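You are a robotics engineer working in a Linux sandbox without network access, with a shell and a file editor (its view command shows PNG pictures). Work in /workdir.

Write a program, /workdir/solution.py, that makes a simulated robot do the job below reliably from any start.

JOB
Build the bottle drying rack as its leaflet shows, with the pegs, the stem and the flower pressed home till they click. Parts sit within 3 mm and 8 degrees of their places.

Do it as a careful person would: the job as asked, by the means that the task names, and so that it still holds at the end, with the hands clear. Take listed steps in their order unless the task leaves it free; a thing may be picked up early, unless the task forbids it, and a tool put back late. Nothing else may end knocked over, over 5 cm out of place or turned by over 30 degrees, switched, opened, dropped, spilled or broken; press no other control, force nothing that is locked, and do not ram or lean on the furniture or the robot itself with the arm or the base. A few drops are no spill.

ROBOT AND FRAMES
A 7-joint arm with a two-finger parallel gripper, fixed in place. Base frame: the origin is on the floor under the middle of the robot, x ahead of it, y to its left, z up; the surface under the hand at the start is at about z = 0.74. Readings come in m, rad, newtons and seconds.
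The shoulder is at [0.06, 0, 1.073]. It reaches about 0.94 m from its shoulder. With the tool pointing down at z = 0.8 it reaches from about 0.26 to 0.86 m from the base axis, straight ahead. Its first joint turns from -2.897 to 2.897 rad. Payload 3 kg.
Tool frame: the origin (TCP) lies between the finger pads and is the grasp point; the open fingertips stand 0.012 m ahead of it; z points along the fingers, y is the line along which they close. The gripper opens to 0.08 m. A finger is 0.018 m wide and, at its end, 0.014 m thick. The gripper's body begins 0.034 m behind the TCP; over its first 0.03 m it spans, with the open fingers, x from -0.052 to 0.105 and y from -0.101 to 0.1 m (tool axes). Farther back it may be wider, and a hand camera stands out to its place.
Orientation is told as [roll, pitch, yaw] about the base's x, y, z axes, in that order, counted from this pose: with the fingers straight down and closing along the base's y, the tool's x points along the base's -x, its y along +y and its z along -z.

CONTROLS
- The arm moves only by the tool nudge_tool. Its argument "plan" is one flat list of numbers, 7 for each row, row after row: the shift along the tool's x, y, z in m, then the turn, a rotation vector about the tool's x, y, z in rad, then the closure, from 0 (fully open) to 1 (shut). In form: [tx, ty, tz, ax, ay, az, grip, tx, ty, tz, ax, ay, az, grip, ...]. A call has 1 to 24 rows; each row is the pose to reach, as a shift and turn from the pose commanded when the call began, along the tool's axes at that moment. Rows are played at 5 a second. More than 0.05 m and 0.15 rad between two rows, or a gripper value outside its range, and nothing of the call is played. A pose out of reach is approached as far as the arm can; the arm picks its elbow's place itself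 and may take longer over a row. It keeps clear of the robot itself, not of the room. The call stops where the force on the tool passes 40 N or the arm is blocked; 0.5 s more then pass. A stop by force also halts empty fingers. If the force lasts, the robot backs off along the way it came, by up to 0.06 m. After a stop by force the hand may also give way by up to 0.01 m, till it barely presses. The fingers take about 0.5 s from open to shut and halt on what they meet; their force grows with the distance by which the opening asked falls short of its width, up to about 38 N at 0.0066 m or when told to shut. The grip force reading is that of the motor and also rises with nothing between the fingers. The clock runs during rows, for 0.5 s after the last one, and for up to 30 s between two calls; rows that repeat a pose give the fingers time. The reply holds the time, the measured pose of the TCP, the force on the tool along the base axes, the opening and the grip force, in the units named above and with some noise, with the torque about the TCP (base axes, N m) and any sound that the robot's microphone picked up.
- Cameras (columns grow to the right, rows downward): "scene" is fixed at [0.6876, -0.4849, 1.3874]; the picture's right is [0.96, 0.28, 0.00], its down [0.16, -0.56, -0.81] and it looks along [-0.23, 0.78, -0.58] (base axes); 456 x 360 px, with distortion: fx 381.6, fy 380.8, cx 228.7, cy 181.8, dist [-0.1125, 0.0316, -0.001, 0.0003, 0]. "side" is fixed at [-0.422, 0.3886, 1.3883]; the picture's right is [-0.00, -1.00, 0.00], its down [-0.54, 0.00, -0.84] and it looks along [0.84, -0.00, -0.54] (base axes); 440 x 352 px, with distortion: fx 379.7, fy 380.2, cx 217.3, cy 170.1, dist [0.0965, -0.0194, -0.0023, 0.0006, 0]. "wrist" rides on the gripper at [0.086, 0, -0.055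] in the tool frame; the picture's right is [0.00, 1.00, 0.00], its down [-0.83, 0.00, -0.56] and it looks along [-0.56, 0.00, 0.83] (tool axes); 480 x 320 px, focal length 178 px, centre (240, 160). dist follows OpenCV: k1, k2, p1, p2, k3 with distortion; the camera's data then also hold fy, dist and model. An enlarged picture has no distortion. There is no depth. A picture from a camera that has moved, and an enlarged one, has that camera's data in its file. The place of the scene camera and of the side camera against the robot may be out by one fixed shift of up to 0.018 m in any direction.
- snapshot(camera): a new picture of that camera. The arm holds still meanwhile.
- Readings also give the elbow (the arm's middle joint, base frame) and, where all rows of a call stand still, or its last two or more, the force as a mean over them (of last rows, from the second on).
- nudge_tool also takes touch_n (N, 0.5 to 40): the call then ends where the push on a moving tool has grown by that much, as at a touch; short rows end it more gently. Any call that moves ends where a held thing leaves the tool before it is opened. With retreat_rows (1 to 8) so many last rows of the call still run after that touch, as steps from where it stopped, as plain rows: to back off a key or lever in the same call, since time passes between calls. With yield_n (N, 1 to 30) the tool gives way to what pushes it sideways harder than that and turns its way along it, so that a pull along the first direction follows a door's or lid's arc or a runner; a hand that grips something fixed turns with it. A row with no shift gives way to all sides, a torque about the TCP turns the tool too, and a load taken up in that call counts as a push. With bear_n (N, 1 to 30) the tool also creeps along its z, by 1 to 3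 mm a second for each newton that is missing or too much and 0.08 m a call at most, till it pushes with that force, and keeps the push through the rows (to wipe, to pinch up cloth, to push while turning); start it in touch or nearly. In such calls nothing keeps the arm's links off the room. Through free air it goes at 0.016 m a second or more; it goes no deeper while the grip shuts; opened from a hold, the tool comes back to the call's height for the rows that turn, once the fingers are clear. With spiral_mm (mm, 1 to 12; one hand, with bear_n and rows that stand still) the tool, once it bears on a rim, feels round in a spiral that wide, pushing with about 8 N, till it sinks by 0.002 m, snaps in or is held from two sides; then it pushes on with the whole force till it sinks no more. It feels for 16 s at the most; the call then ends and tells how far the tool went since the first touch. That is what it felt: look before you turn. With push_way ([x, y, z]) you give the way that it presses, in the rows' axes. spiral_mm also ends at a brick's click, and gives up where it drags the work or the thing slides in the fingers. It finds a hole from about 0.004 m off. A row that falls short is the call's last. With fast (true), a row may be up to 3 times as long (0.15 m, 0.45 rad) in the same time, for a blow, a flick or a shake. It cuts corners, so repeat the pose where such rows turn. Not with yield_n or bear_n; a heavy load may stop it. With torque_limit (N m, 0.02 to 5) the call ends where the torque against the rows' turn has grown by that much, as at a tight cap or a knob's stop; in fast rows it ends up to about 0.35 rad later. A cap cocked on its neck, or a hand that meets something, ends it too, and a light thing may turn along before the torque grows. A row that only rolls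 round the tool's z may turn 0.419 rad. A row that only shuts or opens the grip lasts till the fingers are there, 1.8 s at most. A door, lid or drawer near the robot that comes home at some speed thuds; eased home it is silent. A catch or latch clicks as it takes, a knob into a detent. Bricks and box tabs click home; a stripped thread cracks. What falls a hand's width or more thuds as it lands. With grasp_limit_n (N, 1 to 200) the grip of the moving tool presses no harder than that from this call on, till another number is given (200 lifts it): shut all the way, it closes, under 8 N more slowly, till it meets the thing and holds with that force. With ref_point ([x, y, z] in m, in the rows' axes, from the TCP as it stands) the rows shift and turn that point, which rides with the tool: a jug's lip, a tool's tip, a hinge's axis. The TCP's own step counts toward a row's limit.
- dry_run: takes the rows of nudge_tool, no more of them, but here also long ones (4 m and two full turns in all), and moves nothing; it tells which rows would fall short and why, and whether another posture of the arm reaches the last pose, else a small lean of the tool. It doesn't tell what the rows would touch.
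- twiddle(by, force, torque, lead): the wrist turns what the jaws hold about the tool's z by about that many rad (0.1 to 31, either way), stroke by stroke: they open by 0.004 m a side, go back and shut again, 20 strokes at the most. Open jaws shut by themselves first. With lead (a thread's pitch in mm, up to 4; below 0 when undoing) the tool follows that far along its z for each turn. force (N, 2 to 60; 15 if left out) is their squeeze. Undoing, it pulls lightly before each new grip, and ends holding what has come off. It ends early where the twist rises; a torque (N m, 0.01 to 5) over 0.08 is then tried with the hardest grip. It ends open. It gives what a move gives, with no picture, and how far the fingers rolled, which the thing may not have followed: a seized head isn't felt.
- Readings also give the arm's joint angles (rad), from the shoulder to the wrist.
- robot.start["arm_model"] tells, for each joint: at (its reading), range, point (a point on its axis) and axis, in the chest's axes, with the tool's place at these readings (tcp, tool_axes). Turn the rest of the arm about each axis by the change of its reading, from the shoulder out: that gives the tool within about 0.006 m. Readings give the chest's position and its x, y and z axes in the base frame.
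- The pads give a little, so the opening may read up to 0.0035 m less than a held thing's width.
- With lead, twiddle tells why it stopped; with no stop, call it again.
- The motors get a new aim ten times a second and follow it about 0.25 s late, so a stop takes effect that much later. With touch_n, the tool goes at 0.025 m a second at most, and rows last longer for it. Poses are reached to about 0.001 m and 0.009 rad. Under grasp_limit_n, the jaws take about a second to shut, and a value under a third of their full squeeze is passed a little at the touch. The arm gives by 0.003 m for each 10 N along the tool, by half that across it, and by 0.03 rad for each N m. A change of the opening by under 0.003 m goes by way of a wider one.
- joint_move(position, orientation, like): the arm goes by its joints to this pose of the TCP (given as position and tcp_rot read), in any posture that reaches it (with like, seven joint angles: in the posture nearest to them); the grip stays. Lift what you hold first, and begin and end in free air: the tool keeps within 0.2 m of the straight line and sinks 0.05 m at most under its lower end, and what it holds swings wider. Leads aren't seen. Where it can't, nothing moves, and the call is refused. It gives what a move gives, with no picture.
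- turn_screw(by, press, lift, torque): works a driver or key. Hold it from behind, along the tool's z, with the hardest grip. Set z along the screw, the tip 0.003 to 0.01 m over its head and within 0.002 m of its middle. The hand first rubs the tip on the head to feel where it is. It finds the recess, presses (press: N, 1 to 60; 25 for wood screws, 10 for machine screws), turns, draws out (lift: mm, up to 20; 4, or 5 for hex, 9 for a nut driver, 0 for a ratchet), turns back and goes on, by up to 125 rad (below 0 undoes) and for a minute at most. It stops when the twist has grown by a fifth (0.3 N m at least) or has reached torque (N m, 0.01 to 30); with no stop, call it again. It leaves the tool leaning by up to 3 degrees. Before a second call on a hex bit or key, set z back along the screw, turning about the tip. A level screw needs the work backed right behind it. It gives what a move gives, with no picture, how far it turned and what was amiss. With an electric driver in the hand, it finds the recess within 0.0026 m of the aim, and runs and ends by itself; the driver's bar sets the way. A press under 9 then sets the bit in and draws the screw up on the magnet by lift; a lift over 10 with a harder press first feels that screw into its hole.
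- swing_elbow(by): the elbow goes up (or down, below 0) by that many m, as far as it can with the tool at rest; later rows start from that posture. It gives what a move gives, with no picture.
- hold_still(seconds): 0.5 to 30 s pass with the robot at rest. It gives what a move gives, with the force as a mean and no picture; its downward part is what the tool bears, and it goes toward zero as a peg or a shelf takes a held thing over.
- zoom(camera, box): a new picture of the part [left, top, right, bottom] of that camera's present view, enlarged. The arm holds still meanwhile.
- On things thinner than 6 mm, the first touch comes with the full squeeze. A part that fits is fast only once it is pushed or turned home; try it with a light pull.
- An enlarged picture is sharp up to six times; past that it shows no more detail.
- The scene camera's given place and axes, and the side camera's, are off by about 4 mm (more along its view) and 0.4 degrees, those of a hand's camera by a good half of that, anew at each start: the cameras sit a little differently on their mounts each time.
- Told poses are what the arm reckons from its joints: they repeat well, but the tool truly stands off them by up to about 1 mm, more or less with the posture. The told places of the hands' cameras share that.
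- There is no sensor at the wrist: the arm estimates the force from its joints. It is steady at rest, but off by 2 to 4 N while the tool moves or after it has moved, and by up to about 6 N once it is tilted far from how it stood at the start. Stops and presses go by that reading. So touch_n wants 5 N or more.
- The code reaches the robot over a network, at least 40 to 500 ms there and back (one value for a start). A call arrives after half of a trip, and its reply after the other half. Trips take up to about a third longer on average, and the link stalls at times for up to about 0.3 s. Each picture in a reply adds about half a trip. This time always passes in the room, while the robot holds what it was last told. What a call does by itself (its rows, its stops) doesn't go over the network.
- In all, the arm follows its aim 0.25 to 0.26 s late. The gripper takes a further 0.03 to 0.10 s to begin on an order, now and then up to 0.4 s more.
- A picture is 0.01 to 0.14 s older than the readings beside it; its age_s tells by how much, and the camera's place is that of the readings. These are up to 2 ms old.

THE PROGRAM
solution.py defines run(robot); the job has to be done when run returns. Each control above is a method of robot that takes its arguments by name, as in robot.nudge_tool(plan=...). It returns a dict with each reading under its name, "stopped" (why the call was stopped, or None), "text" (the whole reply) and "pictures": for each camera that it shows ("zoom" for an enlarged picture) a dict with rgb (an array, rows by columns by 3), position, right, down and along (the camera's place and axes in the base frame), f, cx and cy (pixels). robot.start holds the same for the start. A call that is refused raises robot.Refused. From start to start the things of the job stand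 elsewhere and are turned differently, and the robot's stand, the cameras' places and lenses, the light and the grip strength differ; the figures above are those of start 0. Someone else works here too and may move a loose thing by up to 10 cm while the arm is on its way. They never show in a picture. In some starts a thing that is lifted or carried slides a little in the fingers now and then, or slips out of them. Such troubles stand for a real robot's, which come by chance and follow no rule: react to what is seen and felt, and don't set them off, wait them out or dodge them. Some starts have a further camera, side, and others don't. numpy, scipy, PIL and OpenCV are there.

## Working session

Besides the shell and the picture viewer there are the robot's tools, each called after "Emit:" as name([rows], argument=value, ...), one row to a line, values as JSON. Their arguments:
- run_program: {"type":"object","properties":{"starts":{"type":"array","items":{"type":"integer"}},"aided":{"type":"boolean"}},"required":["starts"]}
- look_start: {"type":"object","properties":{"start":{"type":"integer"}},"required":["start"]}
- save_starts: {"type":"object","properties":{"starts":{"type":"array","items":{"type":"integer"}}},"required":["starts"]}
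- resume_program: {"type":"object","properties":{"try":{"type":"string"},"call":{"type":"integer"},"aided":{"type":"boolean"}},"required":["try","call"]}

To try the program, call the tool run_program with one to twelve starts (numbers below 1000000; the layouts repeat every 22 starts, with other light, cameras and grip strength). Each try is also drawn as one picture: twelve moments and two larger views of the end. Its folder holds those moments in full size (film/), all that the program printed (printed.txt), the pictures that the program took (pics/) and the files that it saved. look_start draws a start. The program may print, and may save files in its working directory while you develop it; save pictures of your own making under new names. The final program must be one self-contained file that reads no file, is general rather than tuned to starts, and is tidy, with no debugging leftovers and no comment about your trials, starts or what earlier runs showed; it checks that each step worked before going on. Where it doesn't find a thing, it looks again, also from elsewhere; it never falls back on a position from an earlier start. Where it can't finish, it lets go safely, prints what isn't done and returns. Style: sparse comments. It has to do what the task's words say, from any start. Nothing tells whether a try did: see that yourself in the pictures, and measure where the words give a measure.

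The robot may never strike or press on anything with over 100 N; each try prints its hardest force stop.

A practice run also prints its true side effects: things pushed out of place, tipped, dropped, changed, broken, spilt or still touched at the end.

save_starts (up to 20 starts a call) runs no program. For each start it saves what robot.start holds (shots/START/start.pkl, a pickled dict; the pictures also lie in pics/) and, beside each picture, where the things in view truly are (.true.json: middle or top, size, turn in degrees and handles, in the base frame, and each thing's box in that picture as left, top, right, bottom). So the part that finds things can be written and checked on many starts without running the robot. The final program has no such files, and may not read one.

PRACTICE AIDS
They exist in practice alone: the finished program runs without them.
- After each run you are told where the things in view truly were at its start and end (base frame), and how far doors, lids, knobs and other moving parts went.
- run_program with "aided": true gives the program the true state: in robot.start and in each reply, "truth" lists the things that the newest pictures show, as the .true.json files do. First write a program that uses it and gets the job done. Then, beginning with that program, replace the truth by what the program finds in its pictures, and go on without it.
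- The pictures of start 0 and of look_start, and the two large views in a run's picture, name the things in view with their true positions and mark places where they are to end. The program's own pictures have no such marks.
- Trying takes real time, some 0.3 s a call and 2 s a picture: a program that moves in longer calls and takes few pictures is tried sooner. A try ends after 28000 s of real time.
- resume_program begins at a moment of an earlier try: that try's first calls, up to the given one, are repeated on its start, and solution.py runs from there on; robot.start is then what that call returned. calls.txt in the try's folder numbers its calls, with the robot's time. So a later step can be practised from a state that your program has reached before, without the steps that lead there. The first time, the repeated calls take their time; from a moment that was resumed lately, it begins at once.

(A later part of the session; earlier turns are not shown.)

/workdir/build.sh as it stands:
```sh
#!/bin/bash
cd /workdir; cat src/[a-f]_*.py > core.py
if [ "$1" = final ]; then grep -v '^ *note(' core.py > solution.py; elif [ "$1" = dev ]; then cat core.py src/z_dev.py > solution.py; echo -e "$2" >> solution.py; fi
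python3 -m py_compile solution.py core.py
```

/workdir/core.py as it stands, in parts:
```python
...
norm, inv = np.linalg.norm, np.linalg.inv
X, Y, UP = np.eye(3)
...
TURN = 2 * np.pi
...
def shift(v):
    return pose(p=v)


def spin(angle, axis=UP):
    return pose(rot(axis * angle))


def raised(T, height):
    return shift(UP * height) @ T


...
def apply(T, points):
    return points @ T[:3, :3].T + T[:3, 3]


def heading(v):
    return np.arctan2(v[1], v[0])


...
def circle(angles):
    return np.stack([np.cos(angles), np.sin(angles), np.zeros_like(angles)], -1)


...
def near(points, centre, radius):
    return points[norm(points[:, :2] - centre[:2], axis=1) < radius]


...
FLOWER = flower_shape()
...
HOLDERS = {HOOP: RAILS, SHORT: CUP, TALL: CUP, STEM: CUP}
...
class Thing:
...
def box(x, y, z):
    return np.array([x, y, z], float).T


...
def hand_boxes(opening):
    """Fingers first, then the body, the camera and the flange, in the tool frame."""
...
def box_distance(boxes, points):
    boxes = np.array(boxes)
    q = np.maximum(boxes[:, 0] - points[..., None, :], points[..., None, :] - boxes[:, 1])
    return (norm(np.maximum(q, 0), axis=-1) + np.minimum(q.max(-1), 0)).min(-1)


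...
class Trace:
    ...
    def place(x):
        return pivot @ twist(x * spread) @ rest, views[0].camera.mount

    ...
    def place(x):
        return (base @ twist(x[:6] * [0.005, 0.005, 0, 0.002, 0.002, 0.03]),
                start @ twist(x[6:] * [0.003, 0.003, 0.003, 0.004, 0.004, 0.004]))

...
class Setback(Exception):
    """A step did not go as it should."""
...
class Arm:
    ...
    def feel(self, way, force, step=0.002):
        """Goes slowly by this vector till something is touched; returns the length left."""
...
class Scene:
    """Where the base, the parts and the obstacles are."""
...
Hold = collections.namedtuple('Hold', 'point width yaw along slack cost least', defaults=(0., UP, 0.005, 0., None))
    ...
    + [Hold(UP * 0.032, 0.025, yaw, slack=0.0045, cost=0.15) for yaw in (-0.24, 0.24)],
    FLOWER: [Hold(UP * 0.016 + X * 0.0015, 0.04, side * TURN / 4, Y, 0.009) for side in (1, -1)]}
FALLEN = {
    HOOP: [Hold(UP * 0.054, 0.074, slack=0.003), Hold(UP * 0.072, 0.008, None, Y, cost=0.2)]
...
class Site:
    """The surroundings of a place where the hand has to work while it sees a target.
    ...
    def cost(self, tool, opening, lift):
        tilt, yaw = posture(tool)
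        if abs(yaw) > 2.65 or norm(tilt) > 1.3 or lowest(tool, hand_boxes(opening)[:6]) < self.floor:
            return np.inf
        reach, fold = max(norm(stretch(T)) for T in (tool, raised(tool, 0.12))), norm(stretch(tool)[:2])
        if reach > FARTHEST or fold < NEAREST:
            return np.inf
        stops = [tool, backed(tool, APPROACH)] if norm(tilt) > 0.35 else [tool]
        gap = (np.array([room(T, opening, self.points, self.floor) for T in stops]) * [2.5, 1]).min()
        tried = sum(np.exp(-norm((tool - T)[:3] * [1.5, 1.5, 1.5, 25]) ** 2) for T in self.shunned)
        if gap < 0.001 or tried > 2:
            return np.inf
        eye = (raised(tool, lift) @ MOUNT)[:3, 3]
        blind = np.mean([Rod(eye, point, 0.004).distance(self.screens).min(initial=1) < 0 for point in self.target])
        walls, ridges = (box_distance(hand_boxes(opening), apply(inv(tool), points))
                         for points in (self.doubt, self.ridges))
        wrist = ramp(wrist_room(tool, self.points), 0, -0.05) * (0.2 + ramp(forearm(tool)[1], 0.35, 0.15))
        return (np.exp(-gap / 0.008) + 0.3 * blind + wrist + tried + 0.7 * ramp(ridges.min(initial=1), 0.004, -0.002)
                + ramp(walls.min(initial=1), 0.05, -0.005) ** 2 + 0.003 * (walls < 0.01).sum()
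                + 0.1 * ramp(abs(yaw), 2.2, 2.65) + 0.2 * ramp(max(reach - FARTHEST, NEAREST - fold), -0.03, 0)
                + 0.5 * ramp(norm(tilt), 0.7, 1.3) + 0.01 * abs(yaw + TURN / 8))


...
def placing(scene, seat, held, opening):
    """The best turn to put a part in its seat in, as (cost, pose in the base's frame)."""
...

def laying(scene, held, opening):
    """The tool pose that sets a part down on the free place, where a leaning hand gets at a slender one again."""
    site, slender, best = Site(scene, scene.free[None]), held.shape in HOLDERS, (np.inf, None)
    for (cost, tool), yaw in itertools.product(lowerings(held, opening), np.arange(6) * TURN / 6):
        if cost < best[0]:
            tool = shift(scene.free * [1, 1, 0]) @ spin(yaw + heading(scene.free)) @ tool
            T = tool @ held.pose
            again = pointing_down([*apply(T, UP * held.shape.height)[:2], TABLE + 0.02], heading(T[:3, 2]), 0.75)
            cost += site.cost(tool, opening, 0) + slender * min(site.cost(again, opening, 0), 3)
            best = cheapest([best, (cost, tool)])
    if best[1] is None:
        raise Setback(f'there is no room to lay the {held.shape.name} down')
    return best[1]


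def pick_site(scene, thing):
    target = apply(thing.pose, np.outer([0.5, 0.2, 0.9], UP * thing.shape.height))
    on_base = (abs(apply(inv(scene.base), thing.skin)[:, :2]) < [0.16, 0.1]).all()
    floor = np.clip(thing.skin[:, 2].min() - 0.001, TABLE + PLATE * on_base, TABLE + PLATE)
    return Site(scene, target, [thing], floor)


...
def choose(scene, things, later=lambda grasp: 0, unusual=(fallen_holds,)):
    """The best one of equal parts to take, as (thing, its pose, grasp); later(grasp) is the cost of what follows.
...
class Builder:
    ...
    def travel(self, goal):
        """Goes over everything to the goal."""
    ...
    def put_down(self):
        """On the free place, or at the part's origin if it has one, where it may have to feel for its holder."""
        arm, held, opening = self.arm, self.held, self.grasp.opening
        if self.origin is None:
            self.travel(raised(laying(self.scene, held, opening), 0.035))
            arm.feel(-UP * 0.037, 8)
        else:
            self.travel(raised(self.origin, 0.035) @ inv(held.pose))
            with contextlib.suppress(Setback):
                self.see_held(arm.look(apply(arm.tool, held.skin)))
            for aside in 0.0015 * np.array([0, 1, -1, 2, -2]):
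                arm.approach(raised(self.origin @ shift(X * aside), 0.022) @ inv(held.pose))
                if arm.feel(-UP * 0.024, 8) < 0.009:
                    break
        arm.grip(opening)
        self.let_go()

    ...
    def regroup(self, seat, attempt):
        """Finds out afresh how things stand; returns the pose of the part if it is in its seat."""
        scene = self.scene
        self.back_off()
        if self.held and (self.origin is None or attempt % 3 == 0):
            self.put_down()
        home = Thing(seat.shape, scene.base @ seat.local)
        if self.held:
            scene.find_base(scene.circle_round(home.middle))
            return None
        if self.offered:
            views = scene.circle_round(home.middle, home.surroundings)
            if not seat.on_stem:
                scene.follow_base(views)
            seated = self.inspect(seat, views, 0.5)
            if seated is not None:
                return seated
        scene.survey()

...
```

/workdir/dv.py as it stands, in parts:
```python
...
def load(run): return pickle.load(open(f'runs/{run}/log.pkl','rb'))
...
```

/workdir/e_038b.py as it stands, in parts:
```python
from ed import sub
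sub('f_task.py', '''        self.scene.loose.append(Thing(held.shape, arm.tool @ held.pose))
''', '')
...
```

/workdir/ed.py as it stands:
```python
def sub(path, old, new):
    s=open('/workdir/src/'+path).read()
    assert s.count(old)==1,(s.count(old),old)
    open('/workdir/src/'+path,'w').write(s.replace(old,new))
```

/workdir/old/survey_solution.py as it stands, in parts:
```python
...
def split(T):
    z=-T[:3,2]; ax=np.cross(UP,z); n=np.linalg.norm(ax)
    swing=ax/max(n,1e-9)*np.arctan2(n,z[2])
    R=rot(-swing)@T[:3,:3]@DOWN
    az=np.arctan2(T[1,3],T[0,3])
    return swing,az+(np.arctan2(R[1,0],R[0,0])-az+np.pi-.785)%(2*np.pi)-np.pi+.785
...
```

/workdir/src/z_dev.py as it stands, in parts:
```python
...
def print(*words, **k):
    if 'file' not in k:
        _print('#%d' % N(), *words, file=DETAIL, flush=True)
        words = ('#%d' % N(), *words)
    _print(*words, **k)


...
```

```bash
cd /workdir && ls runs/040_start309/pics | sed -n 30,50p | tr '\n' ' '; sed -n 62,68p runs/040_start309/calls.txt | cut -c1-200; grep -n "def rims" -A32 src/b_vision.py; python3 - <<'E'
import pickle, numpy as np, cv2
from core import *
np.set_printoptions(precision=4, suppress=True, linewidth=200)
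L=pickle.load(open('runs/040_start309/log.pkl','rb'))
name,S=pickle.load(open('runs/040_start309/states.pkl','rb'))[56]
for i in range(62,67): r=L[i][2]; print(i,r['position'],r['tcp_rot'],r['ft_force'],r['grip_width'],r['grip_force'],r['wrist_torque'])
R=S['ridges']; print(len(R)); f=[T for n,T in S['loose'] if n=='flower'][0]
print(near(R,f[:3,3],0.06))
ims=[]
for i,key in ((59,'wrist'),(61,'zoom')):
    p=L[i][2]['pictures'][key]; im=np.ascontiguousarray(p['rgb'][...,::-1]); z=960/im.shape[1]; im=cv2.resize(im,None,fx=z,fy=z,interpolation=cv2.INTER_CUBIC)
    q=(R-p['position'])@np.array([p['right'],p['down'],p['along']]).T
    for x in q[q[:,2]>0.01]:
        u=(x[:2]/x[2]*p['f']+[p['cx'],p['cy']])*z
        if abs(u).max()<3000: cv2.circle(im,tuple(u.astype(int).tolist()),2,(0,0,255),-1)
    ims.append(im)
cv2.imwrite('v/r309.png',np.vstack(ims))
E
```

```text
034_zoom.png 037_zoom.json 037_zoom.png 039_zoom.json 039_zoom.png 042_zoom.json 042_zoom.png 046_zoom.json 046_zoom.png 048_zoom.json 048_zoom.png 051_wrist.json 051_wrist.png 053_zoom.json 053_zoom.png 061_wrist.json 061_wrist.png 063_zoom.json 063_zoom.png 073_wrist.json 073_wrist.png 62 130.2 s nudge_tool
63 132.7 s nudge_tool
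64 133.8 s nudge_tool
65 135.4 s nudge_tool
66 137.3 s nudge_tool
67 138.4 s nudge_tool
68 140.5 s nudge_tool
160:    def rims(self):
161-        """Points on the raised edges of the trays."""
162-        trays = self.agreed([view.tray for view in self.views], TABLE + 0.008, 0.4) * self.allowed
163-        trays, edges = cv2.morphologyEx(trays, cv2.MORPH_OPEN, disc(2)), np.zeros_like(trays)
164-        for outline in cv2.findContours(trays, cv2.RETR_EXTERNAL, cv2.CHAIN_APPROX_SIMPLE)[0]:
165-            if cv2.contourArea(outline) * self.STEP ** 2 > 0.02:
166-                cv2.polylines(edges, [cv2.convexHull(outline)], True, 1)
167-        return self.places(edges) + UP * (TABLE + 0.011)
168-
169-    def level(self, k, colour):
170-        if (k, colour) not in self.levels:
171-            images = (cv2.merge([view.colours[..., colour] * view.clear, view.clear]) for view in self.views)
172-            total, seen = cv2.split(sum(view.warp(image, self.plane(k * self.RISE), self.cells)
173-                                        for view, image in zip(self.views, images)))
174-            level = (total / np.maximum(seen, 1.4)) ** 2
175-            self.levels[k, colour] = np.pad(np.uint8(level * 255), round(self.MARGIN / self.STEP))
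176-        return self.levels[k, colour]
177-
178-    def blobs(self, colour, count):
179-        """The points where the views agree most on the colour."""
180-        pad, layers = round(self.MARGIN / self.STEP), np.arange(1, 30) + round(TABLE / self.RISE)
181-        stack = np.array([self.level(k, colour)[pad:-pad, pad:-pad] for k in layers], np.float32)
182-        stack = ndimage.gaussian_filter(stack, (0.7, 1.5, 1.5)) * self.allowed / 255
183-        best, which = stack.max(0), stack.argmax(0)
184-        return [apply(self.plane(layers[which[j, i]] * self.RISE), np.array([i, j, 0]))
185-                for j, i in peaks(best, 15, count)]
186-
187-    def cover(self, points, T):
188-        """For each place on the table, the share of the tagged points that meet their colour."""
189-        total = np.zeros(self.cells[::-1], np.uint16)
190-        q = apply(T, points[:, :3])
191-        cells = np.round((q + [self.MARGIN, self.MARGIN, 0]) / [self.STEP, self.STEP, self.RISE]).astype(int)
192-        for (i, j, k), colour in zip(cells, points[:, 3].astype(int)):
62 [0.66, 0.4457, 0.7926] [0.004, 0.145, -0.464] [0.3, -0.3, 0.7] 0.0585 0.1 [-0.05, 0.06, 0.01]
63 [0.656, 0.4482, 0.7583] [0.004, 0.145, -0.464] [0.1, -0.7, 0.1] 0.0585 0.0 [0.03, 0.14, 0.07]
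64 [0.656, 0.448, 0.7593] [0.002, 0.145, -0.454] [1.1, -1.9, 0.4] 0.0398 23.2 [0.07, 0.32, 0.28]
65 [0.6553, 0.4479, 0.7881] [0.002, 0.141, -0.461] [1.2, -1.8, -1.8] 0.0398 23.2 [0.19, 0.18, -0.15]
66 [0.6551, 0.4478, 1.0058] [0.0, 0.144, -0.468] [-0.8, -0.3, -0.4] 0.0398 23.1 [-0.02, 0.11, -0.18]
891
[[0.6817 0.3967 0.751 ]
 [0.6818 0.3997 0.751 ]
 [0.6818 0.4026 0.751 ]
 [0.6819 0.4056 0.751 ]
 [0.6819 0.4086 0.751 ]
 [0.682  0.4116 0.751 ]
 [0.682  0.4146 0.751 ]
 [0.6821 0.4176 0.751 ]
 [0.6821 0.4206 0.751 ]
 [0.6822 0.4236 0.751 ]
 [0.6822 0.4266 0.751 ]
 [0.6823 0.4296 0.751 ]
 [0.6823 0.4326 0.751 ]
 [0.6764 0.4357 0.751 ]
 [0.6794 0.4357 0.751 ]
 [0.6734 0.4388 0.751 ]
 [0.6675 0.4419 0.751 ]
 [0.6705 0.4418 0.751 ]
 [0.6615 0.445  0.751 ]
 [0.6645 0.4449 0.751 ]
 [0.6586 0.448  0.751 ]
 [0.6526 0.4511 0.751 ]
 [0.6556 0.4511 0.751 ]
 [0.6497 0.4542 0.751 ]
 [0.6437 0.4573 0.751 ]
 [0.6467 0.4572 0.751 ]
 [0.6378 0.4604 0.751 ]
 [0.6408 0.4603 0.751 ]
 [0.6348 0.4634 0.751 ]
 [0.6019 0.467  0.751 ]
 [0.6049 0.4669 0.751 ]
 [0.6079 0.4669 0.751 ]
 [0.6109 0.4668 0.751 ]
 [0.6139 0.4668 0.751 ]
 [0.6169 0.4667 0.751 ]
 [0.6199 0.4667 0.751 ]
 [0.6229 0.4666 0.751 ]
 [0.6259 0.4666 0.751 ]
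 [0.6289 0.4665 0.751 ]
 [0.6319 0.4665 0.751 ]]
```

View /workdir/v/r309.png

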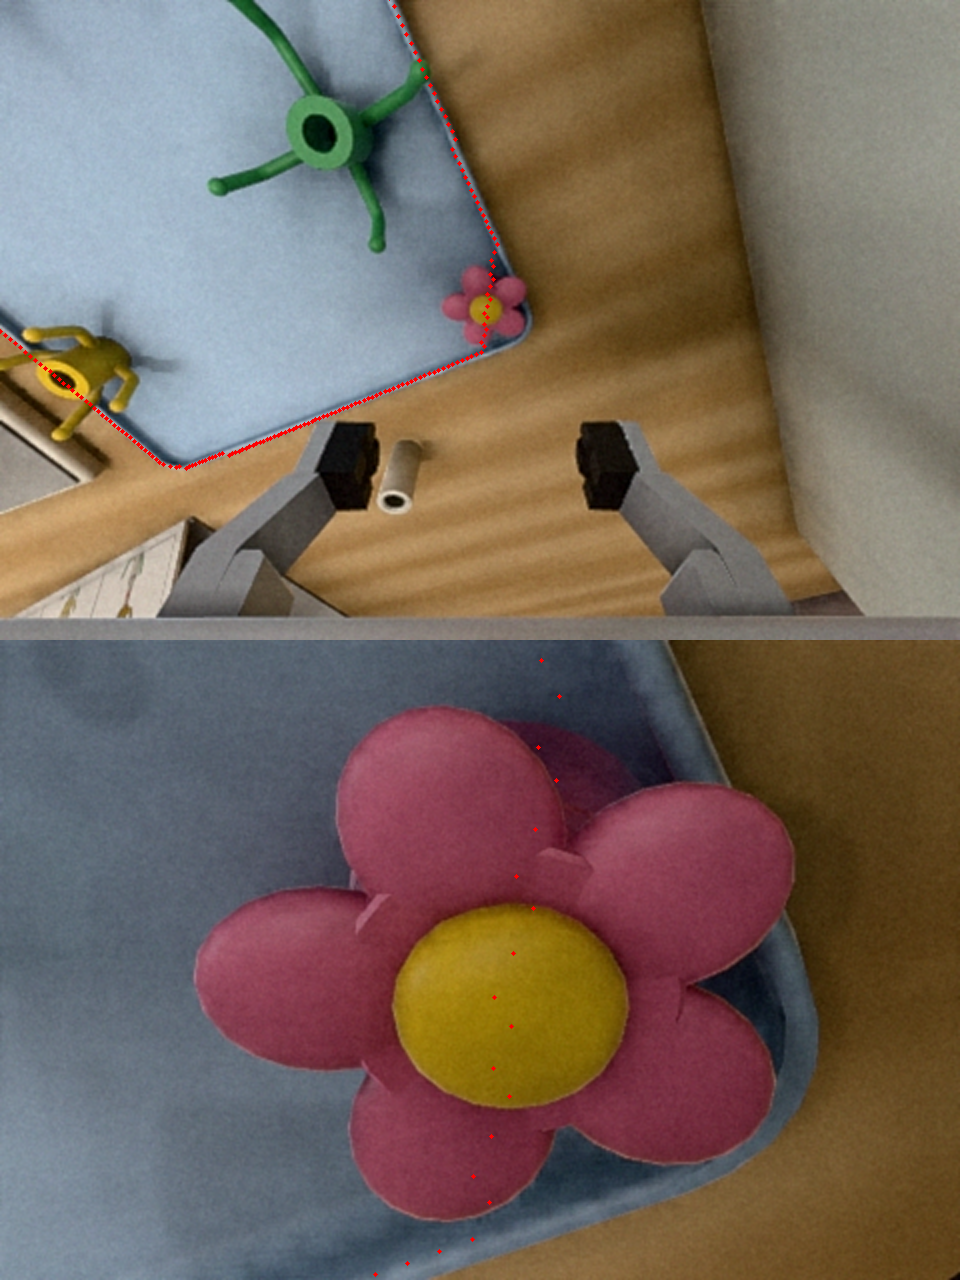

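```bash
cd /workdir && grep -n "FLOWER = " -B1 -A8 src/a_geometry.py; grep -n "def hand_boxes" -B3 -A22 src/*.py; grep -n "^def box\b\|^def box(" -A4 src/a_geometry.py; grep -n "def box_distance" -A8 src/a_geometry.py; grep -n "HOLDERS" src/*.py | head; cat t_plan3.py | head -50; ls -d runs/*/states.pkl | wc -l
```

```text
300-NARROW = ring_shape('narrow ring', YELLOW, 0.033)
301:FLOWER = flower_shape()
302-
303-RAILS = grid((-0.006, -0.042, 0.014), (0.006, 0.042, 0.014), 0.012)
304-CUP = circle(np.arange(8) * TURN / 8) * 0.008 + UP * 0.012
305-HOLDERS = {HOOP: RAILS, SHORT: CUP, TALL: CUP, STEM: CUP}
306-
307-
308-def leaflet_shape():
309-    def sheet(low, high, step):
src/a_geometry.py-348-FINGER = ((0, 0.015), (-0.012, 0.012)), ((0.002, 0.021), (-0.022, -0.01)), ((0.004, 0.028), (-0.036, -0.02))
src/a_geometry.py-349-
src/a_geometry.py-350-
src/a_geometry.py:351:def hand_boxes(opening):
src/a_geometry.py-352-    """Fingers first, then the body, the camera and the flange, in the tool frame."""
src/a_geometry.py-353-    fingers = [box((-0.0095, 0.0095), sorted(side * (opening / 2 + np.array(y))), z)
src/a_geometry.py-354-               for side in (1, -1) for y, z in FINGER]
src/a_geometry.py-355-    return fingers + [box((-0.023, 0.023), (-0.102, 0.102), (-0.06, -0.034)),
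src/a_geometry.py-356-                      box((-0.032, 0.032), (-0.104, 0.104), (-0.11, -0.055)),
src/a_geometry.py-357-                      box((-0.052, -0.02), (-0.017, 0.017), (-0.11, -0.045)),
src/a_geometry.py-358-                      box((0.066, 0.113), (-0.019, 0.019), (-0.09, -0.043)),
src/a_geometry.py-359-                      box((-0.05, 0.09), (-0.045, 0.045), (-0.16, -0.085))]
src/a_geometry.py-360-
src/a_geometry.py-361-
src/a_geometry.py-362-def box_distance(boxes, points):
src/a_geometry.py-363-    boxes = np.array(boxes)
src/a_geometry.py-364-    q = np.maximum(boxes[:, 0] - points[..., None, :], points[..., None, :] - boxes[:, 1])
src/a_geometry.py-365-    return (norm(np.maximum(q, 0), axis=-1) + np.minimum(q.max(-1), 0)).min(-1)
src/a_geometry.py-366-
src/a_geometry.py-367-
src/a_geometry.py-368-def corners(block):
src/a_geometry.py-369-    return block[grid((0, 0, 0), (1, 1, 1), 1).astype(int), np.arange(3)]
343:def box(x, y, z):
344-    return np.array([x, y, z], float).T
345-
346-
347-MOUNT = pose(np.array([[0, -0.827, -0.562], [1, 0, 0], [0, -0.562, 0.827]]), (0.086, 0, -0.055))
362:def box_distance(boxes, points):
363-    boxes = np.array(boxes)
364-    q = np.maximum(boxes[:, 0] - points[..., None, :], points[..., None, :] - boxes[:, 1])
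365-    return (norm(np.maximum(q, 0), axis=-1) + np.minimum(q.max(-1), 0)).min(-1)
366-
367-
368-def corners(block):
369-    return block[grid((0, 0, 0), (1, 1, 1), 1).astype(int), np.arange(3)]
src/a_geometry.py:305:HOLDERS = {HOOP: RAILS, SHORT: CUP, TALL: CUP, STEM: CUP}
src/d_scene.py:175:            holders = [apply(thing.pose, HOLDERS[thing.shape]) for thing in self.loose if thing.shape in HOLDERS]
src/e_plan.py:222:    boxes, slender, options = hand_boxes(opening), held.shape in HOLDERS, []
src/e_plan.py:236:    site, slender, best = Site(scene, scene.free[None]), held.shape in HOLDERS, (np.inf, None)
from t_chg import *
for run in sys.argv[1:]:
    S=pickle.load(open(f'runs/{run}/states.pkl','rb')); sc,cam=scene_of(S[min(S)][1]); out=[]
    for seat in sc.seats:
        later=lambda g: placing(sc,seat,inv(g.local),g.loosened)[0]
        c=choose(sc,[t for t in sc.loose if t.shape is seat.shape],later)
        if not c: out.append(seat.shape.name+' NONE'); seat.filled=True; continue
        th,T,g=c; tool=T@g.local; cost=pick_site(sc,th).cost(tool,g.opening,.034)
        if cost+g.cost>0.3 or later(g)>(.45 if seat.shape is HOOP else .25): out.append('%s r%.2f tilt%.2f room%s g%.2f c%.2f l%.2f'%(seat.shape.name,norm(T[:2,3]),norm(posture(tool)[0]),np.round(room(tool,g.opening,sc.points([th])),3),g.cost,cost,later(g)))
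        sc.loose.remove(th); seat.filled=True
    up=[]
    for seat in sc.seats[:5]:
        seat.filled=False; g=grasps(HOOP)[0]; up.append(round(float(placing(sc,seat,inv(g.local),g.loosened)[0]),2)); seat.filled=True
    print(run,'standup',up,*out,sep=' | ')
84
```

```bash
cd /workdir && cat src/c_arm.py; grep -h "entered\|pressed\|PADS flower" runs/040_start30[2468]/detail.txt | cut -c1-150
```

```text
# ---------------------------------------------------------------- arm

SHOULDER = np.array([0.06, 0, 1.073])
DOWN = pointing_down(0)[:3, :3]
WIDEST = 0.08
HIGH = 1.12
NEAREST, FARTHEST = 0.21, 0.713
UPPER_ARM, FOREARM = 0.3266, 0.3928
WRIST_RANGE = Tube(-0.262, -0.152, 0.172, 0.075)


class Setback(Exception):
    """A step did not go as it should."""


def posture(tool):
    """The tool's tilt, and its yaw counted from the middle of the wrist's range."""
    tilt = unit(np.cross(tool[:3, 2], UP)) * np.arccos(np.clip(-tool[2, 2], -1, 1))
    return tilt, wrap(heading(rot(-tilt) @ -tool[:3, 0]) - heading(tool[:3, 3] - SHOULDER) - TURN / 8)


def stretch(tool):
    """The way from the shoulder to the wrist."""
    axis = tool[:3, 2]
    back = tool[:3, 3] - 0.207 * axis - SHOULDER
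    return back - 0.088 * unit(back - axis * (back @ axis))


def forearm(tool):
    """Its direction from the wrist while the elbow is up, and how far the wrist is bent."""
    way = stretch(tool)
    span = min(norm(way), FARTHEST)
    angle = np.arccos((span ** 2 + FOREARM ** 2 - UPPER_ARM ** 2) / (2 * span * FOREARM)) + 0.21
    angle += np.arctan2(-way[2], norm(way[:2]))
    inward = -unit(way * [1, 1, 0])
    return inward * np.cos(angle) + UP * np.sin(angle), np.arctan2(-tool[2, 2], -tool[:3, 2] @ inward) - angle


def links(tool):
    """The wrist and the forearm, from the tool toward the shoulder."""
    axis, (up, bend) = tool[:3, 2], forearm(tool)
    back = tool[:3, 3] - 0.207 * axis
    out = unit(axis * (up @ axis) - up) * np.sign(bend)
    wrist, left = back - 0.088 * out, np.cross(out, axis)
    return [Rod(back + 0.06 * axis, back - 0.04 * axis, 0.047), Rod(back, wrist, 0.051),
            Rod(wrist + 0.02 * left, wrist + 0.08 * left, 0.054),
            Rod(wrist + 0.07 * left, wrist + 0.25 * up + 0.03 * left, 0.055)]


def wrist_room(tool, points):
    """The gap that is left whichever way the wrist stands."""
    return WRIST_RANGE.distance(apply(inv(tool), points), hollow=True).min(initial=1)


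def within_reach(tool, nearest=0., farthest=FARTHEST + 0.003):
    """The pose moved in or out as far as the arm needs."""
    way = stretch(tool)
    spread = np.clip(norm(way[:2]), nearest, np.sqrt(farthest ** 2 - way[2] ** 2))
    return shift(unit(way * [1, 1, 0]) * (spread - norm(way[:2]))) @ tool


def line(start, goal, step=0.04, swing=0.125):
    """Poses from the start to the goal that keep the arm and the wrist within their range."""
    (tilt, yaw), (last_tilt, last_yaw) = posture(start), posture(goal)
    a, b = start[:3, 3], goal[:3, 3]
    turn = abs(last_yaw - yaw) + norm(last_tilt - tilt) + norm((b - a)[:2]) / 0.3
    count = int(np.ceil(max(norm(b - a) / step, turn / swing, 1)))
    path = []
    for t in np.arange(1, count + 1) / count:
        point = a + (b - a) * t
        upright = pointing_down(point, yaw + (last_yaw - yaw) * t + heading(point - SHOULDER) + TURN / 8)
        path.append(within_reach(pose(rot(tilt + (last_tilt - tilt) * t) @ upright[:3, :3], point)))
    return path


class Arm:
    """The robot's controls in terms of poses. `aim` is the pose last commanded."""

    def __init__(self, robot):
        self.robot, self.reading = robot, robot.start
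        self.camera = Camera(robot.start['pictures']['wrist'])
        self.aim, self.trust = self.tool, 1
        self.opening = WIDEST
        self.clicked = False

    @property
    def tool(self):
        return pose(Rotation.from_euler('xyz', self.reading['tcp_rot']).as_matrix() @ DOWN, self.reading['position'])

    @property
    def width(self):
        return self.reading['grip_width']

    @property
    def push(self):
        return self.reading['ft_force'][2]

    @property
    def joints(self):
        return self.reading['joint angles']

    @property
    def flipped(self):
        """A far lean may turn the wrist over, which leaves it little range."""
        return abs(self.joints[4]) > 2.2

    def call(self, control, **arguments):
        try:
            reply = getattr(self.robot, control)(**arguments)
        except self.robot.Refused as refusal:
            raise Setback(f'{control} was refused: {refusal}') from None
        self.clicked |= 'snap' in str(reply.get('heard'))
        return reply

    def plan(self, path):
        steps = [inv(self.aim) @ T for T in path]
        return [float(x) for T in steps for x in (*T[:3, 3], *rotvec(T[:3, :3]), 1 - self.opening / WIDEST)]

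    def play(self, path, **options):
        """Runs through the poses; returns why it stopped, if it did."""
        for i in range(0, len(path), 24):
            rows = path[i:i + 24]
            self.reading = self.call('nudge_tool', plan=self.plan(rows), **options)
            short = 'out of reach' in self.reading['text'] and norm((self.tool - rows[-1])[:3] * [1, 1, 1, 10]) > 0.02
            if self.reading['stopped'] or short:
                self.aim, self.trust = self.tool, 1
                return self.reading['stopped'] or 'the place is out of reach'
            self.aim = rows[-1]

    def move(self, *goals, step=0.04):
        """Goes through the goals in straight lines, with a pause at each corner."""
        path = line(self.aim, goals[0], step)
        for goal in goals[1:]:
            if norm(goal - path[-1]) > 1e-4:
                path += [path[-1]] + line(path[-1], goal, step)
        stopped = self.play(path)
        if stopped:
            raise Setback(stopped)
        miss = inv(self.aim) @ self.tool
        self.trust = min(self.trust + 1, 8)
        self.aim = self.aim @ twist(np.r_[miss[:3, 3], rotvec(miss[:3, :3])] / self.trust)

    def lift(self, height, step=0.02):
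        self.move(raised(self.aim, height), step=step)

    def rise(self):
        try:
            self.lift(max(HIGH - self.aim[2, 3], 0), 0.04)
        finally:
            point = self.tool[:3, 3]
            if self.flipped and point[2] > 1:
                self.change_posture(within_reach(pointing_down(point, heading(point)), NEAREST, FARTHEST - 0.01))

    def unwind(self, limit=1.1):
        """Turning the hand winds up the upper arm, which swings the elbow aside."""
        if abs(self.joints[2]) > limit or self.flipped:
            self.rise()
        if abs(self.joints[2]) > limit:
            self.change_posture(self.tool)

    def change_posture(self, tool):
        """Goes by the joints to the pose, with the elbow up and the wrist in line."""
        joints, angles = self.joints, Rotation.from_matrix(tool[:3, :3] @ DOWN.T).as_euler('xyz')
        like = np.array([heading(tool[:3, 3] - SHOULDER), joints[1] * np.cos(joints[2]), 0, joints[3], 0, joints[5],
                         -TURN / 8 - posture(tool)[1]])
        with contextlib.suppress(Setback):
            self.reading = self.call('joint_move', position=tool[:3, 3].tolist(), orientation=angles.tolist(),
                                     like=like.tolist())
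            self.aim, self.trust = self.tool, 1

    def feel(self, way, force, step=0.002):
        """Goes slowly by this vector till something is touched; returns the length left."""
        start, trust, count = self.aim, self.trust, int(np.ceil(norm(way) / step))
        if not self.play([shift(way * (i + 1) / count) @ start for i in range(count)], touch_n=force):
            return 0.
        gone = (self.tool - start)[:3, 3] @ unit(way)
        self.aim, self.trust = shift(unit(way) * gone) @ start, min(trust, 3)
        return max(norm(way) - gone, 1e-4)

    def approach(self, goal):
        """Goes gently to the goal; tells whether something was touched on the way."""
        return bool(self.play(line(self.aim, goal, 0.005), touch_n=10))

    def spiral(self, force, width):
        """Feels round for a hole below, and presses into it."""
        down = [float(x) for x in -self.aim[2, :3]]
        self.play([self.aim] * 2, bear_n=force, spiral_mm=width * 1000, push_way=down)
        self.aim, self.trust = self.tool, 1

    def grip(self, opening):
        self.opening = min(opening, WIDEST)
        self.play([self.aim])

    def look(self, points=None):
        """A picture from the hand, enlarged around the points if there are any."""
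        if points is None:
            picture = self.call('snapshot', camera='wrist')['pictures']['wrist']
        else:
            frame = self.camera.box_around(apply(inv(self.tool), points))
            picture = self.call('zoom', camera='wrist', box=frame)['pictures']['zoom']
        return View(self.camera, picture, self.tool, self.width)
#53    entered 0.0014 of 0.012 True [-0.4, -0.7, 0.7]
#112    PADS flower 0.71 [-0.4997 -1.3013  0.0728] [-0.5 -1.3  0.1  0.8  0.6  0.1]
#114    PADS flower 0.72 [-1.0447 -0.7707 -0.2054] [-1.  -0.8 -0.2  1.2 -0.1  0. ]
#116    entered -0.0006 of 0.011 True [0.1, 0.6, 1.1]
#53    entered 0.0005 of 0.012 True [0.8, -0.1, 4.4]
#156    PADS flower 0.74 [-0.8254  0.9497 -0.2423] [-0.8  0.9 -0.2  0.2  0.3  0. ]
#158    PADS flower 0.73 [-0.5823  0.6946 -0.5361] [-0.6  0.7 -0.5  0.3  0.2  0. ]
#160    entered -0.0013 of 0.011 True [2.5, -1.8, 1.7]
#53    entered 0.0016 of 0.012 True [0.1, 0.3, 0.3]
#154    PADS flower 0.75 [-0.4822 -0.3094  0.7082] [-0.5 -0.3  0.7 -0.3  0.4  0. ]
#156    PADS flower 0.74 [-0.3527  0.2647  1.0758] [-0.4  0.3  1.1 -0.3  0.1  0. ]
#158    entered -0.0007 of 0.011 True [2.6, 1.3, -0.3]
#53    entered 0.0022 of 0.012 True [0.1, 0.4, 0.3]
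#137    PADS flower 0.72 [0.1475 0.3252 0.4073] [ 0.1  0.3  0.4  0.4  0.  -0.1]
#139    PADS flower 0.74 [0.7164 0.4262 0.0843] [ 0.7  0.4  0.1  0.3 -0.6 -0.1]
#141    entered 0.0095 of 0.011 False [1.1, 1.7, -0.3]
#143    pressed -0.0006 True [0.2, -0.6, 3.7]
```

```bash
cd /workdir && grep -n "def flower_shape" -A14 src/a_geometry.py; cat t_chg.py | head -40; cat ed.py
```

```text
255:def flower_shape():
256-    petals = [Egg(circle(a) * 0.0131 + UP * 0.017, (0.0089, 0.0074, 0.003), a) for a in np.arange(5) * TURN / 5]
257-    solids = painted(PINK, Tube(0, 0.016, 0.0123), *petals) + painted(YELLOW, Egg(UP * 0.02, (0.008, 0.008, 0.0037)))
258-    return Shape('flower', solids, 5, (0.044, 0.044, 0.024))
259-
260-
261-HOOP_SEATS = [(-0.0165 - 0.03 * i, -0.0485) for i in range(5)]
262-SHORT_SEATS = [(0.063, y) for y in (-0.065, 0, 0.065)]
263-TALL_SEATS = [(0.128, y) for y in (-0.065, 0, 0.065)]
264-STEM_SEAT, POT_SEAT = (-0.107, 0.051), (-0.017, 0.0545)
265-PLATE, SOCKET_TOP = 0.0198, 0.033
266-
267-
268-def base_shape():
269-    def sockets(colour, seats, radius, bore):
from dv import *
import sys,time
SH={s.name:s for s in (HOOP,POT,SHORT,TALL,STEM,WIDE,SLEEVE,NARROW,FLOWER)}
def scene_of(st):
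    sc=Scene(None); sc.base=st['base']; sc.leaflet=Thing(LEAFLET,st['leaflet']); sc.doubt=st['doubt']; sc.ridges=st.get('ridges',joined([])); sc.loose=[Thing(SH[n],T) for n,T in st['loose']]
    for x,f in zip(sc.seats,st['filled']): x.filled=f
    cam=Camera(dict(f=1,rgb=np.zeros((2,2,3)))); cam.f,cam.size,cam.mount,cam.grey=st['cam']
    return sc,cam
def sweeps(L):
    idx=[i for i,(n,k,r) in enumerate(L) if n=='snapshot']; out=[]; run=[]
    for i in idx:
        if run and any(L[j][0]=='zoom' for j in range(run[-1],i)) or run and i-run[-1]>4: 
            if len(run)>=9: out.append(run[-9:])
            run=[]
        run.append(i)
    if len(run)>=9: out.append(run[-9:])
    return out
if __name__=='__main__':
  ims=[]
  for run in sys.argv[1:]:
    L=load(run); S=pickle.load(open(f'runs/{run}/states.pkl','rb')); n=min(k for k,v in S.items() if v[0]=='regroup' and k>100 and k!=299 and v[1]['held'] and v[1]['held'][0]!='stem'); sc,cam=scene_of(S[n][1]); shape=SH[S[n][1]['held'][0]]
    sw=sweeps(L); a=sw[0]; b=[x for x in sw if x[0]>n][0]; V=logviews(L,cam,a+b); print(run,n,shape.name,L[n][2]['position'],a,b)
    views=[V[j].since(V[i]).without(sc.known()) for i,j in zip(a,b)]
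    t0=time.time(); vol=Volume(views,spin(heading(sc.base[:3,3]))@shift(X*.56),(.85,1.5)); sc.map_table(vol); print(np.round(vol.blobs(shape.colour,5),3),time.time()-t0)
    for k in (2,): ims+=[np.uint8(views[k].rgb[...,::-1]),np.uint8(255*(views[k].colours[...,shape.colour]*.8+.2*(1-views[k].clear)))[...,None].repeat(3,2)]
  cv2.imwrite('v/a.png',np.vstack([np.hstack(ims[i:i+2]) for i in range(0,len(ims),2)]))
def sub(path, old, new):
    s=open('/workdir/src/'+path).read()
    assert s.count(old)==1,(s.count(old),old)
    open('/workdir/src/'+path,'w').write(s.replace(old,new))
```

```bash
cd /workdir && cp -r src old/src_040 && cp core.py old/core_040.py && cat > e_041.py <<'E'
from ed import sub
sub('e_plan.py', """    FLOWER: [Hold(UP * 0.016 + X * 0.0015, 0.04, side * TURN / 4, Y, 0.009) for side in (1, -1)]}
""", """    FLOWER: [Hold(UP * z + X * 0.0015, 0.04, side * TURN / 4, Y, 0.009, cost)
             for z, cost in ((0.016, 0), (0.023, 0.15)) for side in (1, -1)]}
""")
sub('e_plan.py', """        walls, ridges = (box_distance(hand_boxes(opening), apply(inv(tool), points))
                         for points in (self.doubt, self.ridges))
""", """        swept = hand_boxes(opening) + [box((-0.0095, 0.0095), (-opening / 2, opening / 2), (-0.012, 0.012))]
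        walls, ridges = (box_distance(swept, apply(inv(tool), points)) for points in (self.doubt, self.ridges))
""")
sub('e_plan.py', '''def laying(scene, held, opening):
    """The tool pose that sets a part down on the free place, where a leaning hand gets at a slender one again."""
    site, slender, best = Site(scene, scene.free[None]), held.shape in HOLDERS, (np.inf, None)
''', '''def laying(scene, held, opening, place):
    """The tool pose, if any, that sets a part down on the place, so that a leaning hand gets at a slender one again."""
    site, slender, best = Site(scene, place[None]), held.shape in HOLDERS, (np.inf, None)
''')
sub('e_plan.py', "shift(scene.free * [1, 1, 0]) @ spin(yaw + heading(scene.free)) @ tool", "shift(place * [1, 1, 0]) @ spin(yaw + heading(place)) @ tool")
sub('e_plan.py', """    if best[1] is None:
        raise Setback(f'there is no room to lay the {held.shape.name} down')
    return best[1]
""", """    return best[1]
""")
sub('f_task.py', '''        """On the free place, or at the part's origin if it has one, where it may have to feel for its holder."""
''', '''        """At the part's origin, where it may have to feel for its holder; with none, on the free place or below."""
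''')
sub('f_task.py', """            self.travel(raised(laying(self.scene, held, opening), 0.035))
            arm.feel(-UP * 0.037, 8)
""", """            for place in (self.scene.free, arm.aim[:3, 3]):
                tool = laying(self.scene, held, opening, place)
                if tool is not None:
                    self.travel(raised(tool, 0.035))
                    break
            arm.feel(-UP * 0.037, 8)
""")
sub('f_task.py', "if self.held and (self.origin is None or attempt % 3 == 0):", "if self.held and (self.held.shape is not seat.shape or self.origin is None or attempt % 3 == 0):")
E
python3 e_041.py && ./build.sh && cat > t_cmp.py <<'E'
import sys, pickle, glob, importlib.util, numpy as np
def load(path,name):
    sp=importlib.util.spec_from_file_location(name,path); m=importlib.util.module_from_spec(sp); sp.loader.exec_module(m); return m
A,B=load('old/core_040.py','a'),load('core.py','b')
def scene(m,st):
    SH={s.name:s for s in (m.HOOP,m.POT,m.SHORT,m.TALL,m.STEM,m.WIDE,m.SLEEVE,m.NARROW,m.FLOWER)}
    sc=m.Scene(None); sc.base=st['base']; sc.leaflet=m.Thing(m.LEAFLET,st['leaflet']); sc.doubt=st['doubt']; sc.ridges=st['ridges']; sc.free=st.get('free'); sc.loose=[m.Thing(SH[n],T) for n,T in st['loose']]
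    for x,f in zip(sc.seats,st['filled']): x.filled=f
    return sc,SH
def plan(m,st):
    sc,_=scene(m,st); out=[]
    for seat in sc.seats:
        things=[t for t in sc.loose if t.shape is seat.shape]
        if not things: out.append(None); continue
        if seat.on_stem:
            c=m.choose(sc,things,lambda g: m.placing(sc,seat,m.inv(g.local),g.loosened)[0])
        else: c=None
        if c:
            th,T,g=c; out.append((seat.shape.name,T@g.local,g.point[2].round(3),round(m.pick_site(sc,th).cost(T@g.local,g.opening,.034),2)))
        else: out.append(None)
        sc.loose.remove(things[0]); seat.filled=True
    return out
seen=set()
for f in sorted(glob.glob('runs/*/states.pkl'))[::-1]:
    S=pickle.load(open(f,'rb')); st=S[min(S)][1]; start=int(f.split('start')[1].split('/')[0])
    if 'ridges' not in st or not len(st['ridges']) or start in seen or any(st['filled']): continue
    seen.add(start)
    a,b=plan(A,st),plan(B,st)
    print(f.split('/')[1],start%22,[(y[0],x[2],y[2],x[3],y[3]) for x,y in zip(a,b) if x and y and (np.abs(x[1]-y[1]).max()>1e-6 or y[3]>.3)],flush=True)
st=pickle.load(open('runs/040_start309/states.pkl','rb'))[268][1]; sc,SH=scene(B,st); h=B.Thing(B.FLOWER,st['held'][1])
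print([B.laying(sc,h,0.05,p) for p in (sc.free,st['aim'][:3,3])])
E
time python3 t_cmp.py 2>&1 | sed 's/np.float64//g'
```

```text
040_start312 4 [('narrow ring', (0.029), (0.029), (0.47), (0.47)), ('flower', (0.016), (0.016), (1.75), (1.75))]
040_start309 1 [('flower', (0.016), (0.023), (0.02), (0.1))]
040_start308 0 []
040_start306 20 []
040_start304 18 []
040_start302 16 []
039_start311 3 []
039_start310 2 [('flower', (0.016), (0.023), (0.07), (0.15))]
037_start307 21 []
037_start305 19 []
037_start303 17 []
037_start301 15 [('flower', (0.016), (0.016), (0.02), (0.05))]
037_start300 14 []
036_start233 13 []
036_start225 5 []
032_start97 9 []
032_start96 8 []
032_start95 7 [('flower', (0.016), (0.023), (0.63), (0.37))]
032_start114 4 [('flower', (0.016), (0.016), (0.66), (0.66))]
032_start112 2 [('flower', (0.016), (0.023), (0.07), (0.06))]
032_start106 18 []
032_start103 15 [('flower', (0.016), (0.016), (0.02), (0.11))]
032_start102 14 []
[None, array([[ 0.71663842,  0.49604048, -0.49027872,  0.52902187],
       [ 0.40939988, -0.8682994 , -0.28008552,  0.30221864],
       [-0.56464247,  0.        , -0.82533561,  0.78231517],
       [ 0.        ,  0.        ,  0.        ,  1.        ]])]
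real	0m48.458s
user	0m48.620s
sys	0m0.143s
```

```bash
cd /workdir && ./build.sh dev "MAXSET=6; MAXT=600; ONLY=[12,16]\n_dev_run = run\ndef run(robot):\n    _dev_run(robot)\n    raise RuntimeError('practice build')"
```

```text
(no output)
```

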